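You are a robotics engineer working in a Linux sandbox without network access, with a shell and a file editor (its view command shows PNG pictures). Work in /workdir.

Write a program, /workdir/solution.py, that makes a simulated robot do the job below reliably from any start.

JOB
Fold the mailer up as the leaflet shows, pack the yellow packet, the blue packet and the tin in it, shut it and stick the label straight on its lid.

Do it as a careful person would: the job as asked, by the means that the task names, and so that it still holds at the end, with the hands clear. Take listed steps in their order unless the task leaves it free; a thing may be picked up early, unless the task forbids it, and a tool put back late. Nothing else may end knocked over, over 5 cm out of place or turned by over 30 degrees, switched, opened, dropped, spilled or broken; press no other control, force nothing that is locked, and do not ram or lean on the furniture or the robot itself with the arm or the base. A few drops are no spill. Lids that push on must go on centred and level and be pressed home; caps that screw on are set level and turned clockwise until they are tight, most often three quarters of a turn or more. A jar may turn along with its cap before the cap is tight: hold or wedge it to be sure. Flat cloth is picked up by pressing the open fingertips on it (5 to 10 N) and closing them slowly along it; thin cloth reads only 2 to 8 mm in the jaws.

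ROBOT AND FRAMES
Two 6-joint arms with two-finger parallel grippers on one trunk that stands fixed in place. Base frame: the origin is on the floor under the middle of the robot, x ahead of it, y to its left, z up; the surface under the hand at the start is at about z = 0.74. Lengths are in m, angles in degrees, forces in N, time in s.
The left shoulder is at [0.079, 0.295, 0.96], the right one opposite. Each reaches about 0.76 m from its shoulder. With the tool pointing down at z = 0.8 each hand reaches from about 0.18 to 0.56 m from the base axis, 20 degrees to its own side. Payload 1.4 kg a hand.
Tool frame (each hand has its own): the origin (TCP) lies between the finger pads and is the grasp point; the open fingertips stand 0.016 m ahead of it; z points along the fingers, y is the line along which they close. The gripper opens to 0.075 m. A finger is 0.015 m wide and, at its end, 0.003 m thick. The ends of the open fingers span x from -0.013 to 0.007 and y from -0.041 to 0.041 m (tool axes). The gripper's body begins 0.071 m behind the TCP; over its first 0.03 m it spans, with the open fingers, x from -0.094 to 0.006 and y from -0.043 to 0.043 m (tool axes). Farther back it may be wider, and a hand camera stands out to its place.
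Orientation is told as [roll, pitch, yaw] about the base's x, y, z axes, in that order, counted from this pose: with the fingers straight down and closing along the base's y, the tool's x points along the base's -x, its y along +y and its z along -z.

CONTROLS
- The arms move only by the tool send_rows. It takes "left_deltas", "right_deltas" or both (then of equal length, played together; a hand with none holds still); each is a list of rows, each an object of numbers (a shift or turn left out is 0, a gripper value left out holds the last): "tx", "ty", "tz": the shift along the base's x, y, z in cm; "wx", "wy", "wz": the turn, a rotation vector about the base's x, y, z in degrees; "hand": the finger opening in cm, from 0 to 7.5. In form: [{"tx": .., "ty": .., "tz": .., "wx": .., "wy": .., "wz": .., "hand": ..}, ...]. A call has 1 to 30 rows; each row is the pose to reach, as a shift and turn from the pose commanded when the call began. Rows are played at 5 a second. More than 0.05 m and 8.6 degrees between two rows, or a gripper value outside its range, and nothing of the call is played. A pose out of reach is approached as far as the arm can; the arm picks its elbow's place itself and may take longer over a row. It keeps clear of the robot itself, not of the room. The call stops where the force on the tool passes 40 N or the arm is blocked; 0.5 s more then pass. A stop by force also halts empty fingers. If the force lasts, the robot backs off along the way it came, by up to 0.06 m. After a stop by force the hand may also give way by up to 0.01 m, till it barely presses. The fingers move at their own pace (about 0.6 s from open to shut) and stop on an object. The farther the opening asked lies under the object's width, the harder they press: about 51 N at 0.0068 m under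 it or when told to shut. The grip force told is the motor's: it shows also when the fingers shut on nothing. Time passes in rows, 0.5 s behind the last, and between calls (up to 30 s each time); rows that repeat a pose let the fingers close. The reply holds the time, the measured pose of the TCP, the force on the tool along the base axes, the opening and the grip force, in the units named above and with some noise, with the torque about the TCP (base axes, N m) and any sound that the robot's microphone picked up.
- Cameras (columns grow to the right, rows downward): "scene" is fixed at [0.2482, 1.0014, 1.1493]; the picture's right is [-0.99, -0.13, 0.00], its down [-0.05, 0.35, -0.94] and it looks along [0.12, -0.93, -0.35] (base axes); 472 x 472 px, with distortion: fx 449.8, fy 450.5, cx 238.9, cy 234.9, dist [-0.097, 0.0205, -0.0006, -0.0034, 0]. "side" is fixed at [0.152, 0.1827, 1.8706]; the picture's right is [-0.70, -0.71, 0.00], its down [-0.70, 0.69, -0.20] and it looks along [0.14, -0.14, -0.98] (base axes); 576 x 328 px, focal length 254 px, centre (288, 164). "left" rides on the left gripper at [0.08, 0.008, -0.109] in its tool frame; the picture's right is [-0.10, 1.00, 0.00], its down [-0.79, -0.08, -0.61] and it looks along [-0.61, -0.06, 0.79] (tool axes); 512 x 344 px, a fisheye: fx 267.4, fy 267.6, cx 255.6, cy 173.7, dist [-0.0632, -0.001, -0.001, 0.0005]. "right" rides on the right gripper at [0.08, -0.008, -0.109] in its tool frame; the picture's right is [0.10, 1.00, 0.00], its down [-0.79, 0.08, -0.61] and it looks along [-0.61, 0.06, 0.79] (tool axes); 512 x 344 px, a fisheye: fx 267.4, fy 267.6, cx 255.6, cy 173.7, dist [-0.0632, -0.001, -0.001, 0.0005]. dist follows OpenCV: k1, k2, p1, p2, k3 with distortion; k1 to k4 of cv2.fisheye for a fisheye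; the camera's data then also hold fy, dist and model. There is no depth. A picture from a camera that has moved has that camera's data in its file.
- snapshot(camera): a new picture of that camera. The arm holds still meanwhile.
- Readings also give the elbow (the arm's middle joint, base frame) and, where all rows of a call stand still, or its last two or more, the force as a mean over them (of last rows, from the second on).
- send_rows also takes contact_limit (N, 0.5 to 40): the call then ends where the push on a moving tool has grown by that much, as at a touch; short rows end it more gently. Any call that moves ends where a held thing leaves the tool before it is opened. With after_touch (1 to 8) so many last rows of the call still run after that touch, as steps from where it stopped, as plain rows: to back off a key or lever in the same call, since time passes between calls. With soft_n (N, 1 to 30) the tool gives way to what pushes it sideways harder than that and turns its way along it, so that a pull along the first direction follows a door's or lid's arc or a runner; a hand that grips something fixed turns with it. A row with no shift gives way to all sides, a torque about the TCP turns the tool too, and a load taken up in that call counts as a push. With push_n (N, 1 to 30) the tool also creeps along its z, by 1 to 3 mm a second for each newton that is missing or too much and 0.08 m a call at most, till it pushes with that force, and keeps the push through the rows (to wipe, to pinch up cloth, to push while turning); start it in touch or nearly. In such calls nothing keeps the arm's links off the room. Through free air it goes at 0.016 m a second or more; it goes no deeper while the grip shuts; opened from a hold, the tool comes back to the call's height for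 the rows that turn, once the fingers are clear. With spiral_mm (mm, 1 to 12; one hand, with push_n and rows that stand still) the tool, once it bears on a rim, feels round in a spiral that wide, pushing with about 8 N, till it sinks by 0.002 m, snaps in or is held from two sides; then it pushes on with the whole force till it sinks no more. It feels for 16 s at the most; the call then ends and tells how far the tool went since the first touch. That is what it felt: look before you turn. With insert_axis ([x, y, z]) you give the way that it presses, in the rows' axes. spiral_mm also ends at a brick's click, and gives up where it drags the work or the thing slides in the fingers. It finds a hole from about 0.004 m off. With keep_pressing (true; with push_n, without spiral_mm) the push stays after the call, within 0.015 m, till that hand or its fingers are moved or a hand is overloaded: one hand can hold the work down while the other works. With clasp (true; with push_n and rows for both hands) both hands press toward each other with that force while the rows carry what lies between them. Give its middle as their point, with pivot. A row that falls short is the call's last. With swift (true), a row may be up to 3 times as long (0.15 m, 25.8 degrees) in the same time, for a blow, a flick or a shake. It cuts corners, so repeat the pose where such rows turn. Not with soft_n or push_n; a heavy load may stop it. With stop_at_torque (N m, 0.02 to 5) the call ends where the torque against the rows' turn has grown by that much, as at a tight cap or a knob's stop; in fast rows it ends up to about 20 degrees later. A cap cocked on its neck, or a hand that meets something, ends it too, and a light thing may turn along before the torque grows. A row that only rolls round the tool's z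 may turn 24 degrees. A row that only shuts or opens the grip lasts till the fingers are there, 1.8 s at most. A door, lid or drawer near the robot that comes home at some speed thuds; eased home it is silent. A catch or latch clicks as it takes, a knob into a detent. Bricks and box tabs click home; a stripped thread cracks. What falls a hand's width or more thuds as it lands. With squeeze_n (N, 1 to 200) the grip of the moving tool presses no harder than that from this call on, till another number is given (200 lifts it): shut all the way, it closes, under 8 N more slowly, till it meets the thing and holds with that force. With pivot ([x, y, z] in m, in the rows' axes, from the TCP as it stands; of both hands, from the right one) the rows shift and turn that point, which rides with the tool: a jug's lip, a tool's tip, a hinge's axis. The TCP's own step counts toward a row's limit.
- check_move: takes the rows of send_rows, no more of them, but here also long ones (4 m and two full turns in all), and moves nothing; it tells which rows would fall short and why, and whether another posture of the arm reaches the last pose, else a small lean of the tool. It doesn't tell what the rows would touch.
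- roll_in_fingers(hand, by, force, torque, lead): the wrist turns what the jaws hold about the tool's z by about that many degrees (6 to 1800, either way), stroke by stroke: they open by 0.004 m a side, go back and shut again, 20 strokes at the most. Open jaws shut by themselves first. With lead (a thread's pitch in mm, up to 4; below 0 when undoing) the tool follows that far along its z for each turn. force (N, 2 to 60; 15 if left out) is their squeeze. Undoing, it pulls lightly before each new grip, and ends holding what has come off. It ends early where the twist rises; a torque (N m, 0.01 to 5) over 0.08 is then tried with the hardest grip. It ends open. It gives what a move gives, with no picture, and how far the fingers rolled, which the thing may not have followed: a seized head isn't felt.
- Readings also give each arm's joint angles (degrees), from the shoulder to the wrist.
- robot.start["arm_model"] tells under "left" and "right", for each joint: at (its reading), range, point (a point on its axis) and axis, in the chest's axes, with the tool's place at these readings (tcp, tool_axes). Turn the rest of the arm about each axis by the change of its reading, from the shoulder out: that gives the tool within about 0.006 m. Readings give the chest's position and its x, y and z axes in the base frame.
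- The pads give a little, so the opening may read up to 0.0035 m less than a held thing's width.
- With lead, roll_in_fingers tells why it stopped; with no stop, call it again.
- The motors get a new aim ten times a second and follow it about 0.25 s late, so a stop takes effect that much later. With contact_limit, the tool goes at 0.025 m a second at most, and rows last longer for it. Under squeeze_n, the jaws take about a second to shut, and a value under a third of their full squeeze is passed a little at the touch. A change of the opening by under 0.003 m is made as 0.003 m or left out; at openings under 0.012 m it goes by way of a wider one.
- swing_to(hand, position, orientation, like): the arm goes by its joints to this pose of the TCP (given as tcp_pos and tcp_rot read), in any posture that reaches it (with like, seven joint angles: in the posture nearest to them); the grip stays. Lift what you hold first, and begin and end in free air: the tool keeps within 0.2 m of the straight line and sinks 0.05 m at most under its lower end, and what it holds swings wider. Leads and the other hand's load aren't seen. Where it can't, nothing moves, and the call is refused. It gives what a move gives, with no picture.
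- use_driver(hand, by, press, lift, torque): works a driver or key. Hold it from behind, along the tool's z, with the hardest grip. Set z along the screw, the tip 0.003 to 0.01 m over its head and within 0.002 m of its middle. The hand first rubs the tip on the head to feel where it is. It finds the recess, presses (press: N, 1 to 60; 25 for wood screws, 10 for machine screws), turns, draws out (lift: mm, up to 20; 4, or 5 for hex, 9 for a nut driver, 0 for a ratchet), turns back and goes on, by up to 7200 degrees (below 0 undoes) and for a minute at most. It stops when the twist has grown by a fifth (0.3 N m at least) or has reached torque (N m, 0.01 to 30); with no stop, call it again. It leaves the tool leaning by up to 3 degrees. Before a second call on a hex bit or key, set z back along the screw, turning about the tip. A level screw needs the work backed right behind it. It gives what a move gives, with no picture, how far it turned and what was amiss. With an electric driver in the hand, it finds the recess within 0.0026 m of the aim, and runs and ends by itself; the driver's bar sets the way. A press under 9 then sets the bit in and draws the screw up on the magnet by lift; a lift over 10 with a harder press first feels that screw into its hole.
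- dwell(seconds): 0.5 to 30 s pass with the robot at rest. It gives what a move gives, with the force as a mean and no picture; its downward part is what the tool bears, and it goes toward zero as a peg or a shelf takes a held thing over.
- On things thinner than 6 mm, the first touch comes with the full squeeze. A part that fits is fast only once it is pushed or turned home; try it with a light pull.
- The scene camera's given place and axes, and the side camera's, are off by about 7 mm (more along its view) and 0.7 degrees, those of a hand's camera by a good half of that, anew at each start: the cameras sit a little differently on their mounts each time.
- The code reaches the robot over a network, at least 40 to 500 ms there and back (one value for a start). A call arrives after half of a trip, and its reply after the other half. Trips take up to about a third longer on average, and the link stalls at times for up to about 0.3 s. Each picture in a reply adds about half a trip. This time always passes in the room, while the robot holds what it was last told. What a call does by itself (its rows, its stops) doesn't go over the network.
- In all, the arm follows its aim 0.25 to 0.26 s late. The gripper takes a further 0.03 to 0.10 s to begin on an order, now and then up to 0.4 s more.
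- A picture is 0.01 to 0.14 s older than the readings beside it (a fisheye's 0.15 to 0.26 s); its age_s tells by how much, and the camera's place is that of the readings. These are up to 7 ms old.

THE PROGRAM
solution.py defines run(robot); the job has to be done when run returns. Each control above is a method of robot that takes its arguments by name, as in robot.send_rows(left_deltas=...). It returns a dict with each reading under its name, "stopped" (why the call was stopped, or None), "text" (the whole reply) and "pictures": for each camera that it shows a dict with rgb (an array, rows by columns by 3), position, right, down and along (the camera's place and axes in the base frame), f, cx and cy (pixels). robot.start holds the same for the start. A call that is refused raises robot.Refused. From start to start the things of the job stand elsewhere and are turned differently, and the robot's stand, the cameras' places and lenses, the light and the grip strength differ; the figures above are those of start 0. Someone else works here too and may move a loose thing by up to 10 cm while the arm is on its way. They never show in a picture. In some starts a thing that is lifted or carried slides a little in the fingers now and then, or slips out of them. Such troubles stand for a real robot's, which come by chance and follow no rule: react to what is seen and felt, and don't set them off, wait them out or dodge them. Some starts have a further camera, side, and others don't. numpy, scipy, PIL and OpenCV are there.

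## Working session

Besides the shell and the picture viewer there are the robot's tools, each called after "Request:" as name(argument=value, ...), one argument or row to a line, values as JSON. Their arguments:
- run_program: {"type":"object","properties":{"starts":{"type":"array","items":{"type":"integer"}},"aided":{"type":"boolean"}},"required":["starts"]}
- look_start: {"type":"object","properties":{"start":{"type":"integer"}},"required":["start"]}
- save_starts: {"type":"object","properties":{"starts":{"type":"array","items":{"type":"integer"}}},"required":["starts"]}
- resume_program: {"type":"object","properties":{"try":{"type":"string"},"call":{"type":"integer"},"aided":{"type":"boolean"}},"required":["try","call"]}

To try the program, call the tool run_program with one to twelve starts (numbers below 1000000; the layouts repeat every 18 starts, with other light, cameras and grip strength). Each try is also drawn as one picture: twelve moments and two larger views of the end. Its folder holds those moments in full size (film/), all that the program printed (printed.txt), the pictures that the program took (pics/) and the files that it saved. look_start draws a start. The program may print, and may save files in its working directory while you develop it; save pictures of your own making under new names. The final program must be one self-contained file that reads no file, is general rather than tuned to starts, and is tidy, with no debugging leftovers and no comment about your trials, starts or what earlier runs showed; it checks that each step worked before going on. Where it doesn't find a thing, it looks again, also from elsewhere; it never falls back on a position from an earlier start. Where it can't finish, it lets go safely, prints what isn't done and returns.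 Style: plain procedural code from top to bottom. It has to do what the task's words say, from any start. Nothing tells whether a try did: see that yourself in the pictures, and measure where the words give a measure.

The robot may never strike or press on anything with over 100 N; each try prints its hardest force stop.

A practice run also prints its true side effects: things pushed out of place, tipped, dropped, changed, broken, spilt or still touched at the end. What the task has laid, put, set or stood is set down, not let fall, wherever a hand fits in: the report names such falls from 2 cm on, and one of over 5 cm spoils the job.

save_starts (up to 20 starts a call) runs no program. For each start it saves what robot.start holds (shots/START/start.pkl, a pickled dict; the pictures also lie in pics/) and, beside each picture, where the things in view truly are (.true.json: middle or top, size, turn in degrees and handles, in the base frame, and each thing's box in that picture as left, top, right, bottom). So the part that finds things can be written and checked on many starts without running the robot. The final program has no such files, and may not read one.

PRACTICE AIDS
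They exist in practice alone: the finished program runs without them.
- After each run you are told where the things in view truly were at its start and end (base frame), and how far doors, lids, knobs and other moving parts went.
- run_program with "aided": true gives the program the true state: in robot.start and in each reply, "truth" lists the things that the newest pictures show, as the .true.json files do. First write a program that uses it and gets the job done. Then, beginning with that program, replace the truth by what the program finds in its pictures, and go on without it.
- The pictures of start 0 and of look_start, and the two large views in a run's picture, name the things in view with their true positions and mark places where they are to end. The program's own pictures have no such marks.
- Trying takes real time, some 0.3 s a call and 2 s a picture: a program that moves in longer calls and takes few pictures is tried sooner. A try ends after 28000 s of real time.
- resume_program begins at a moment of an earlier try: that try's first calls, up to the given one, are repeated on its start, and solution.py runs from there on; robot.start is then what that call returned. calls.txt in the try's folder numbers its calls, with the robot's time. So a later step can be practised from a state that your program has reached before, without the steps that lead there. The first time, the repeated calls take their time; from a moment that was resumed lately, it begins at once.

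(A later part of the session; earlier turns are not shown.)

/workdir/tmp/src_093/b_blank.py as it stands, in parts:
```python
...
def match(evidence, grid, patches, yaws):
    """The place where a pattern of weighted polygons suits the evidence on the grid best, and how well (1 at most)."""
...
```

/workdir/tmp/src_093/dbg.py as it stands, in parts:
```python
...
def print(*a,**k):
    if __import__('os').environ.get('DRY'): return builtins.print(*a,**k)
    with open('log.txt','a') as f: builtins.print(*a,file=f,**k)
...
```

```bash
cd /workdir; for s in 270 271; do sed -n '/CK shut/,$p' runs/093_start$s/log.txt | grep -v "fit_label\|hover\|hooked\|closing" | cut -c1-130; done; grep -h "^label pressed" runs/0[89][0-4]*/log.txt | sed 's/.*\] \[\(.*\)\] yaw.*/\1/' | awk '{printf "%d,%d ",$1,$2}'; echo; grep -h "DBG stuck" runs/093*/log.txt; sed -n '/^def find_stuck_label/,/^$/p' src/c_see.py
```

```text
CK shut 527
see label [   0.326   -0.399 -121.   ] err 6,4,-0.5
LOC 44 t892 share 0.96 doubt 1.2 moved 9,3,0 err 4.3,-1.5,0.6 t0 
CK pushed 539
#DBG way (1, 0, 64) 12.8 [  0.4354  -0.068  -81.8539]
off t933 w0.4 near -2,25.3,107.1 far 26,107 lab [ 2. 36. 79.] -119.0 67 [ 38. 121.]
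#DBG spots 0.44675672
LOC 45 t938 share 0.94 doubt 1.2 moved -7,2,-0 err -2.3,0.2,0.5 t0 
label above t939 w0.40 [0.472, -0.068, 0.874] [ 19.  21. 134.] yaw -81.0/-81 tilt 63 [0.833, 0.915]
label laid t946 w0.40 [0.459, -0.069, 0.827] [19. 10. 87.] yaw -82.0/-81 tilt 2 [0.814, 0.841]
label lifted t964 w74.90 [0.474, -0.064, 0.815] [16. 16. 75.] yaw -82.0/-82 tilt 3 [0.813, 0.817]
label pressed t1001 w0.00 [0.474, -0.064, 0.815] [16. 16. 75.] yaw -82.0/-82 tilt 3 [0.812, 0.817]
#DBG stuck 0.91301125 [ 0.0137  0.0253 -1.    ]
LOC 46 t1010 share 0.88 doubt 1.7 moved -5,10,-1 err 1.0,-0.1,0.9 t0 lid 89(1)/92
CK label_mailer 602
The mailer is folded, packed, shut and labelled.
CK shut 581
see label [   0.469   -0.435 -125.   ] err 10,-4,-0.2
LOC 49 t1000 share 0.94 doubt 1.3 moved 7,4,1 err 2.8,-2.0,-0.6 t0 
CK pushed 593
#DBG way (1, 0, 64) 12.8 [  0.4354  -0.0661 -81.3986]
off t1042 w0.4 near -3,22.9,108.0 far 23,108 lab [-1. 33. 81.] -123.0 67 [ 40. 123.]
#DBG spots 0.43765235
LOC 50 t1046 share 0.93 doubt 1.3 moved -2,3,-0 err 0.7,0.7,-0.8 t0 
label above t1047 w0.40 [0.45, -0.066, 0.875] [ 16.  22. 135.] yaw -80.0/-80 tilt 64 [0.835, 0.915]
label laid t1054 w0.40 [0.44, -0.066, 0.827] [15. 12. 87.] yaw -80.0/-81 tilt 2 [0.813, 0.84]
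label lifted t1072 w74.90 [0.452, -0.065, 0.815] [16.  5. 75.] yaw -81.0/-81 tilt 3 [0.813, 0.816]
label pressed t1110 w0.00 [0.452, -0.065, 0.814] [15.  5. 74.] yaw -81.0/-81 tilt 3 [0.812, 0.816]
#DBG stuck 0.9714235 [0.0146 0.0231 0.    ]
LOC 51 t1119 share 0.93 doubt 1.6 moved -2,18,-0 err 0.9,-2.8,0.0 t0 lid 87(1)/92
CK label_mailer 656
The mailer is folded, packed, shut and labelled.
15,1 10,2 14,-1 13,6 15,0 11,-4 15,-2 16,5 15,-2 14,-2 18,-4 16,1 17,-2 12,1 15,-4 13,4 14,-4 9,7 16,1 12,3 13,1 10,-10 15,-1 16,0 13,-1 15,2 13,3 16,5 17,2 15,1 10,3 13,2 18,94 12,3 12,-1 16,1 16,0 16,16 15,5 14,2 12,4 12,0 16,0 
#DBG stuck 0.96371406 [ 0.0157  0.018  -0.    ]
#DBG stuck 0.9654831 [0.0166 0.0097 0.    ]
#DBG stuck 0.91301125 [ 0.0137  0.0253 -1.    ]
#DBG stuck 0.9714235 [0.0146 0.0231 0.    ]
#DBG stuck 0.9691812 [ 0.0145  0.0101 -1.    ]
#DBG stuck 0.96817124 [0.0136 0.0092 1.    ]
#DBG stuck 0.96386254 [ 0.009   0.0087 -0.    ]
#DBG stuck 0.9669591 [0.0143 0.0079 0.    ]
def find_stuck_label(view):
    """The label's x, y and yaw on the shut lid, if the picture shows it there."""
    grid = plane(S["box"][:2, 3], 0.12, 0.001, LABEL_HEIGHT)
    plain = np.clip((0.17 - sample(view["pink"], project(view, grid), 1)) * 12, -1, 1)
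    patches = [(rectangle(44, -45, 45), -1), (rectangle(30, -45, 45), 1)]
    place, share = match(plain, grid, patches, flat(S["box"])[2] + np.arange(-20, 20.1, 1))
    print("#DBG stuck", share, flat(inv(S["box"]) @ place))
    return flat(inv(S["box"]) @ place) if share > 0.6 else None
```

```bash
cd /workdir; cat > tmp/l3.py <<'E'
import re,glob,sys,numpy as np
for f in sorted(glob.glob(f'/workdir/runs/{sys.argv[1]}_start*/log.txt')):
    o={}; way=''
    for l in open(f):
        m=re.match(r'label (\w+) t\d+ w\S+ \[(.*?)\] \[(.*?)\] yaw (\S+)/(\S+)',l)
        if m:
            c=np.array(eval(m[2]))[:2]*1000; r=np.array([float(x) for x in m[3].split()])[:2]; a=np.radians(float(m[5])); R=np.array([[np.cos(a),-np.sin(a)],[np.sin(a),np.cos(a)]])
            o[m[1]]=(c-R@r,r,R,float(m[5]))
        if 'DBG way (' in l: way=l[9:l.index(')')+1].replace(' ','')
    if 'pressed' in o:
        d=lambda a,b:'%d,%d,%d'%(*((o[b][0]-o[a][0])@o[a][2]),o[b][3]-o[a][3])
        print(f[14:17],f[23:26],way,d('above','laid'),d('laid','lifted'),d('lifted','pressed'),'Y %d>%d'%(o['laid'][1][1],o['lifted'][1][1]),end=' | ')
E
python3 tmp/l3.py '09[13]'; python3 tmp/l3.py '084'
```

```text
091 243 (1,10) 0,0,0 1,9,0 0,0,0 Y 8>0 | 091 254 (1,0) 0,0,0 1,8,-1 0,0,0 Y 4>-1 | 091 255 (-1,0) 0,0,-1 -1,10,-1 1,0,0 Y 9>2 | 091 256 (-1,0) 0,-1,0 0,21,2 0,0,0 Y 11>3 | 091 258 (-1,0) 0,-2,0 0,15,0 0,0,0 Y 13>6 | 091 261 (1,10) 0,-1,0 0,10,0 0,0,0 Y 8>2 | 091 262 (1,0) 0,0,0 0,5,-2 0,0,0 Y 7>1 | 091 263 (1,5) 0,0,0 1,18,0 0,-1,0 Y 9>2 | 091 266 (1,0) 0,0,0 0,5,-1 0,0,0 Y 9>2 | 091 267 (1,20) -2,2,-1 1,-54,-5 8,-44,4 Y 19>19 | 091 268 (1,0) 0,0,0 0,7,-2 0,0,0 Y 11>3 | 091 269 (-1,0) 0,0,0 -1,8,-2 0,0,0 Y 7>0 | 093 204 (1,0,64) 1,0,0 0,15,0 0,0,0 Y 8>1 | 093 267 (1,0,64) 0,0,0 1,7,0 0,0,0 Y 7>0 | 093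 270 (1,0,64) -1,-1,0 0,9,-1 0,0,0 Y 10>16 | 093 271 (1,0,64) 0,0,-1 0,19,0 1,0,0 Y 12>5 | 093 275 (1,0,73) 0,-1,0 1,8,0 0,0,0 Y 10>2 | 093 277 (1,-10,76) 0,-1,0 0,6,0 0,0,0 Y 11>4 | 093 278 (-1,0,64) 0,0,0 0,6,-1 0,0,0 Y 7>0 | 093 280 (1,0,67) 0,0,0 0,5,0 0,0,0 Y 8>0 | 084 201 (-1,0) -1,0,0 0,10,-2 0,0,0 Y 5>-2 | 084 204 (-1,0) 0,0,0 0,9,-3 0,0,-1 Y 7>1 | 084 205 (1,0) 0,0,0 0,9,-2 0,0,0 Y 2>-4 | 084 208 (1,5) 0,-1,0 0,21,0 0,0,0 Y 12>4 | 084 209 (1,5) 0,0,0 -1,7,0 0,0,0 Y 4>-4 | 084 214 (1,5) 1,0,0 0,11,0 0,0,0 Y 14>8 | 084 215 (1,5) 0,-1,-1 1,7,1 0,0,0 Y 8>0 | 084 219 (-1,0) 0,-1,-1 0,17,2 0,0,0 Y 9>3 | 084 224 (-1,0) 0,0,0 0,7,0 0,0,0 Y 7>1 | 084 227 (1,0) 0,0,0 -1,7,0 0,0,0 Y -4>-11 | 084 232 (1,0) 0,1,0 0,-1,1 0,0,0 Y 6>-1 | 
```

```bash
cd /workdir; ls; grep "DBG slide" runs/093_start28*/log.txt | head -40; wc -l src/*.py
```

```text
exp.py
lib0.py
lib1.py
pics
runs
shots
solution.py
src
start0
tmp
tools
runs/093_start280/log.txt:#DBG slide blue packet 715 1.0
runs/093_start280/log.txt:#DBG slide yellow packet 753 1.0
runs/093_start280/log.txt:#DBG slide tin 715 1.0
runs/093_start280/log.txt:#DBG slide yellow packet 926 1.0
runs/093_start280/log.txt:#DBG slide yellow packet 886 1.0
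runs/093_start280/log.txt:#DBG slide yellow packet 747 3.0
runs/093_start280/log.txt:#DBG slide blue packet 850 0.0
runs/093_start280/log.txt:#DBG slide blue packet 813 -1.1200000000000045
runs/093_start280/log.txt:#DBG slide blue packet 707 -1.0
runs/093_start280/log.txt:#DBG slide tin 715 0.0
runs/093_start280/log.txt:#DBG slide tin 673 1.7199999999999989
runs/093_start280/log.txt:#DBG slide tin 689 2.0
runs/093_start282/log.txt:#DBG slide yellow packet 530 -1.0
runs/093_start282/log.txt:#DBG slide tin 628 -2.0
runs/093_start282/log.txt:#DBG slide yellow packet 922 0.0
runs/093_start282/log.txt:#DBG slide yellow packet 878 -1.0
runs/093_start282/log.txt:#DBG slide yellow packet 536 7.649999999999977
runs/093_start283/log.txt:#DBG slide blue packet 568 -32.0
runs/093_start283/log.txt:#DBG slide yellow packet 364 -1.6299999999999955
runs/093_start283/log.txt:#DBG slide tin 445 0.0
runs/093_start283/log.txt:#DBG slide yellow packet 925 1.0
runs/093_start283/log.txt:#DBG slide yellow packet 896 0.0
runs/093_start283/log.txt:#DBG slide yellow packet 332 5.0
   442 src/a_base.py
   236 src/b_blank.py
    44 src/c_model.py
   315 src/c_see.py
   342 src/c_table.py
   453 src/d_fold.py
   115 src/dbg.py
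   270 src/e_lid.py
   154 src/f_label.py
    44 src/g_run.py
  2415 total
```

```bash
cd /workdir; cat src/e_lid.py; cat tmp/exp_full.py; echo ------; cat exp.py
```

```text
# ---------------------------------------------------------------- packing and shutting

def lean_lid():
    """Bend the lid back, out of the wrist's way, while the left hand holds its side wall."""
    use_tip("right")

    def place(angle, push=0):
        along, across = np.array([0, sind(angle), cosd(angle)]), np.array([0, cosd(angle), -sind(angle)])
        R = lean(135, np.interp(angle, (-12, 66), (70, 50)), 8)
        return at((45, 54, 74.5) + 75 * along - 4 * across, R), pushing(*(push * across))

    start = place(-25)[0]
    travel("right", shifted(start, pushing(0.05, -0.03, 0.01)), 0, rest=0)
    go("right", [start] + [place(a, 1.8) for a in (0, 20, 40, 64)], step=0.015)
    sh("right", "leant")  #DBG
    go("right", [place(40), place(10), shifted(start, pushing(0.1, -0.03, 0.01))], step=0.025, rest=0)
    go("right", at((210, -30, 200), lean(170, 45)))
    expect({"lid": -23})
    return S["angles"]["lid"] < -13


def lies_inside(name):
    """Whether the good shows inside the mailer, from above its left wall."""
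    glide("left", at((-100, 0, 130), lean(0, 18)), OPEN)
    top = [(x, y, 3 + (len(S["packed"]) + 1) * GOOD[2]) for x in range(-70, 71, 4) for y in range(-46, 47, 4)]
    share = colour_mask(look("left"), name, apply(S["box"], np.array(top) / 1000)).mean()
    print("#DBG inside", name, share)
    return share > 0.05


def pack_good(name):
    """Stack a good in the middle of the mailer; if it slides in the fingers on the way, put it down beside it."""
    def held(x, z):
        return good_grasp(S["box"] @ pose(p=np.array([x + 4, 4, z]) / 1000), tilt)

    _, tilt = pick_good([name])
    floor = 3 + len(S["packed"]) * GOOD[2]
    glide("left", held(-270, 35))
    find_mailer("lid")
    for path in ([held(-175, 35), held(-175, 92), held(0, 92)], [held(0, floor + 12)], []):
        slide = holds_good() and slide_in_fingers(name, tilt)
        if slide or not holds_good():
            break
        if path:
            go("left", path, step=0.025)
    if slide:
        go("left", [held(tip_place("left")[0], 92), held(-215 - slide, 92)], rest=0)
        set_down(held(-215 - slide, 0))
        S["goods"][name] = S["box"] @ pose(p=(-0.215, 0, 0))
    elif holds_good():
        set_down(held(0, floor))
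    go("left", held(tip_place("left")[0] - 4, 92), rest=0)
    packed = lies_inside(name)
    go("left", [held(-130, 92), held(-270, 70)], rest=0)
    sh("left", "packed")  #DBG
    if packed:
        S["packed"].append(name)
        del S["goods"][name]
    else:
        search_goods([name])
    return packed


def hold_wing():
    """The left hand takes the upright lid by its faces, reaching over the flat wing."""
    def grasp(y, back=0):
        R = lean(0, 54, 180)
        return at(np.array([-66, y, np.interp(y, (54, 80), (126, 120))]) - R[:, 2] * back, R)

    use_tip("left")
    start = on_panel("lid", 0, 183)[1] + 2
    travel("left", grasp(start, 90), OPEN, rest=0)
    go("left", grasp(start), step=0.02)
    sh("left", "round")  #DBG
    closing = zip(np.linspace(start, 54, 7)[1:], (60, 45, 30, 18, 10, 0))
    go("left", [(grasp(y), np.zeros(3), opening) for y, opening in closing], squeeze_n=200)
    sh("left", "gripped")  #DBG
    if holds_card("left"):
        go("left", (grasp(54), -4 * UP))
        return True
    let_go("left", OPEN, 90)
    find_mailer("lid")
    return False


def fold_tuck():
    """Push the tuck flap over, as hard as it takes, while the left hand holds the lid against the push."""
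    use_tip("right")
    hold = S["aim"]["left"]

    def place(angle, push=0):
        heading, tilt = (np.interp(angle, (-12, 70, 140), row) for row in ((182, 186, 174), (62, 52, 46)))
        along, across = np.array([0, -sind(angle), cosd(angle)]), np.array([0, cosd(angle), sind(angle)])
        hinge = (30, 54 - push * cosd(min(angle, 100)), 179)
        return at(hinge + 57 * along + 5 * across, lean(heading, tilt, -10)), pushing(*(-push * across))

    start = place(-20)[0]
    travel("right", shifted(start, pushing(0.075, -0.04, 0)), 0, rest=0)
    go("right", [shifted(start, pushing(0.065, 0, 0)), start], step=0.02, rest=0)
    push = 6.0
    for angle in (15, 35, 55, 75, 95, 117, 140):
        for _ in range(3):
            T, F = place(angle, push)
            move({"right": [(T, F)], "left": [(hold, pushing(0, 0.7 * push * cosd(angle), -3))]}, step=0.012)
            lag = (apply(T, TIP / 1000) - apply(true_pose("right"), TIP / 1000)) @ unit(F) * 1000
            sh("right", "tuck %d %.1f" % (angle, push))  #DBG
            push = np.clip(push + 0.2 * lag, 2, 7.5)
            if lag < 7:
                break
    away = [place(a) for a in (115, 90, 60)] + [shifted(place(60)[0], pushing(0.13, 0, 0))]
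    move({"right": away, "left": [(hold, -4 * UP)]}, step=0.015, rest=0)
    sh("right", "tucked")  #DBG
    expect({"tuck": 74})
    return S["angles"]["tuck"] > 62


# For a wing at -18, 80 and 162 degrees: the tool's heading, tilt and roll, and the fingertip's height.
WING_PUSH = ((3, 2, -42), (54, 62, 75), (5, 41, 80), (136, 126, 136))


def fold_wing(hand, give=0):
    """Turn a wing in, and on against the lid, which gives way by so many mm meanwhile."""
    sg = SIDE[hand]
    use_tip(hand)

    def place(angle, push=0):
        heading, tilt, roll, z = (np.interp(angle, (-18, 80, 162), row) for row in WING_PUSH)
        along, across = np.array([sg * cosd(angle), -sind(angle), 0]), np.array([sg * sind(angle), cosd(angle), 0])
        y = 54 + give * np.interp(angle, (-18, 20, 90, 140, 164), (0.3, -0.17, 0, 0.42, 1))
        R = lean(90 + sg * (90 + heading), tilt, roll * sg)
        return at((79.3 * sg, y, z) + 46 * along + 5 * across, R), pushing(*(-push * across))

    start = place(-22)[0]
    beside = [shifted(start, pushing(0.055 * sg, -0.04, 0.005)), shifted(start, pushing(0.045 * sg, 0, 0.005))]
    go(hand, beside + [start], 0, step=0.025, rest=0)
    go(hand, [place(a, 1.8) for a in (0, 25, 50, 80, 110, 140, 164)], step=0.012, rest=15)
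    sh(hand, "wing")  #DBG
    folded_in = is_resisted(hand)
    go(hand, [place(a) for a in (140, 110, 78)], step=0.012, rest=0)
    go(hand, shifted(place(78)[0], pushing(0.06 * sg, 0, 0)), rest=0)
    sh(hand, "winged")  #DBG
    expect({f"{hand} wing": 91, "lid": 0})
    return folded_in and S["angles"][f"{hand} wing"] > 60


def steady_front():
    """The right hand holds the front wall, low enough to stay under the tuck flap."""
    grasp = at((30, -55, 51), lean(180, 50))
    above = shifted(backed(grasp, 20), pushing(0, -0.008, 0.05))
    travel("right", above, 30, rest=0)
    go("right", grasp, step=0.02)
    go("right", grasp, 0)
    sh("right", "front")  #DBG
    if holds_card("right"):
        go("right", (grasp, -4 * UP))
        return True
    go("right", [(grasp, np.zeros(3), 30), above])
    locate()
    return False


def nod_lid():
    """The left hand bends the lid forward so that it stays upright."""
    hold = inv(S["box"]) @ S["aim"]["left"]
    nod = folded({"back": 90, "lid": 24})["lid"] @ inv(folded({"back": 90})["lid"])
    go("left", [(S["box"] @ between(np.eye(4), nod, share) @ hold, -4 * UP) for share in (0.5, 1, 0)], twist=4)


def follow_mailer(angles):
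    """Take the mailer's new place if it has slid."""
    known = S["box"]
    expect(angles)
    if gap(known, S["box"])[0] < 0.015:
        S["box"] = known


def lower_lid():
    """Pinch the tuck flap toward the lid, lead its edge in behind the front wall, and push the lid down."""
    start = S["angles"]["lid"] - 14
    use_tip("left")

    def place(angle, tilt, opening, load=1.0, lift=0):
        R = turn((1, 0, 0), tilt) @ lean(0, np.interp(angle, (0, 40), (34, 22)))
        along, across = np.array([0, -sind(angle), cosd(angle)]), np.array([0, cosd(angle), sind(angle)])
        point = (-10, 54, 74.5 + lift) + 75 * along + 1.5 * across
        return at(point, R, (0, opening / 2, 16)), pushing(*(-load * (1.5 * across + 2 * along))), opening

    def pressed(angle, tilt, opening, load):
        return place(angle, tilt, opening)[0], -load * UP, opening

    above = place(start, 6, 68, 0, 72)[0]
    go("left", [shifted(above, pushing(-0.12, 0, 0)), above], 68, rest=0)
    go("left", place(start, 3, 68, 0, 45), step=0.02, rest=0)
    go("left", place(start + 3, 0, 66, 0.3, 2), step=0.01)
    sh("left", "over")  #DBG
    for angle, tilt, opening in ((5, 0, 52), (22, 0, 45), (40, 19, 44), (52, 30, 44), (65, 38, 44), (66, 24, 44)):
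        if angle > start:
            go("left", place(angle, tilt, opening), step=0.01, twist=4)
            sh("left", "shut %d" % angle)  #DBG
            if width("left") > 56 and angle > 5:  # the flap's edge is wedged against the finger
                go("left", (S["aim"]["left"], np.zeros(3), OPEN))
                let_up("left", 75)
                find_mailer("lid", "tuck")
                return False
            if angle == 22:
                follow_mailer({"lid": 22, "tuck": 114})
    go("left", pressed(70, 8, 44, 3.2), step=0.01, twist=4)
    sh("left", "shut 70")  #DBG
    go("left", [pressed(70 + i, 8, 44 + 3 * i, 3.5) for i in range(1, 11)])
    sh("left", "shut 80")  #DBG
    go("left", [pressed(91, 6, 74, 3.5), pressed(91, 6, 74, 8)], step=0.005, rest=5)
    sh("left", "pressed")  #DBG
    went_down = tip_place("left")[2] < 80
    let_up("left", 60, 0.006)
    go("left", shifted(S["aim"]["left"], pushing(-0.06, 0, 0.04)))
    S["angles"].update(tuck=88, lid=50)
    if went_down:
        expect({"lid": 90})
    if S["angles"]["lid"] > 65:
        return True
    find_mailer("lid", "tuck")
    return False


def press_lid():
    """Press the lid home near its front edge."""
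    R, z = lean(0, 22), max(on_panel("lid", 0, 212)[2] + 4, 78)
    go("left", at((0, -30, z + 40), R), 0, rest=0)
    press("left", 0, -30, R, (0, 0, -2), z)
    go("left", [(at((0, -30, 77), R), -load * UP) for load in (4, 12)], step=0.004, rest=5)
    sh("left", "home")  #DBG
    went_down = tip_place("left")[2] < 82
    let_up("left", 60, 0.006)
    go("left", at((-70, -45, 170), R), OPEN)
    expect({"lid": 90})
    return went_down and S["angles"]["lid"] > 82


def pack():
    """The goods go in one after the other."""
    repeat(lean_lid, "the lid could not be bent back")
    let_go("left", 40, 70)
    go("left", at((-190, -20, 110), lean(0, 20)))
    checkpoint("lean")  #DBG
    for name in HUES:
        repeat(pack_good, f"the {name} slipped out again and again", name)


def fold_flaps():
    """Fold the tuck flap and both wings in on the upright lid."""
    find_mailer("lid")
    repeat(hold_wing, "the lid could not be grasped")
    nod_lid()
    expect({"lid": 0})
    repeat(fold_tuck, "the tuck flap could not be folded")
    repeat(fold_wing, "the right wing could not be folded", "right")
    repeat(steady_front, "the front wall could not be grasped")
    let_go("left", 40, 105)
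    locate("lid")
    repeat(fold_wing, "the left wing could not be folded", "left", 24)
    go("right", S["aim"]["right"], 30)
    go("right", [shifted(backed(S["aim"]["right"], 30), UP * 0.04), shifted(S["aim"]["right"], pushing(0.13, 0, 0.05))])
    find_mailer("lid")


def shut():
    repeat(lower_lid, "the lid could not be tucked in")
    repeat(press_lid, "the lid does not go home")
def stages():
    for _,f in STEPS[4:]: f()
_run,_start_up=run,start_up
def start_up(robot):
    _start_up(robot); S['truth']=robot.start.get('truth'); S['t0']=tbox()
def run(robot):
    guarded(lambda:_run(Counter(robot)))
    builtins.print([l for l in open('log.txt').read().splitlines() if l.startswith(('Stopped','The mailer'))],'t',S['reply']['clock'])
------
def stages():
    for _,f in STEPS[4:]: f()
_run,_start_up=run,start_up
def start_up(robot):
    _start_up(robot); S['truth']=robot.start.get('truth'); S['t0']=tbox()
def run(robot):
    guarded(lambda:_run(Counter(robot)))
    builtins.print([l for l in open('log.txt').read().splitlines() if l.startswith(('Stopped','The mailer'))],'t',S['reply']['clock'])
_pack,_note,_slide=pack_good,note_goods,slide_in_fingers
def note_goods(view):
    r=_note(view)
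    if S.get('inject') and 'blue packet' in r:
        P=S['goods']['blue packet']; d=P[:3,0]*np.sign(P[:3,0]@(P[:3,3]-shoulder('left')))
        S['goods']['blue packet']=shifted(P,d*S['inject'])
    return r
def slide_in_fingers(name,tilt):
    r=_slide(name,tilt)
    if S.get('skip'): S['skip']-=1; return 0
    return r
def pack_good(name):
    f=S['feeder'][:2,3]
    if name=='blue packet' and 'inject' not in S:
        S['inject']=.042 if np.hypot(*(f-(.42,-.37)))<.025 else -.042 if np.hypot(*(f-(.40,-.28)))<.025 else 0
        S['skip']=2 if S['inject']>0 else 0; print('#DBG inject',S['inject'])
    return _pack(name)
_pick=pick_good
def pick_good(names):
    r=_pick(names)
    if 'inject' in S: S['inject']=0
    return r
```

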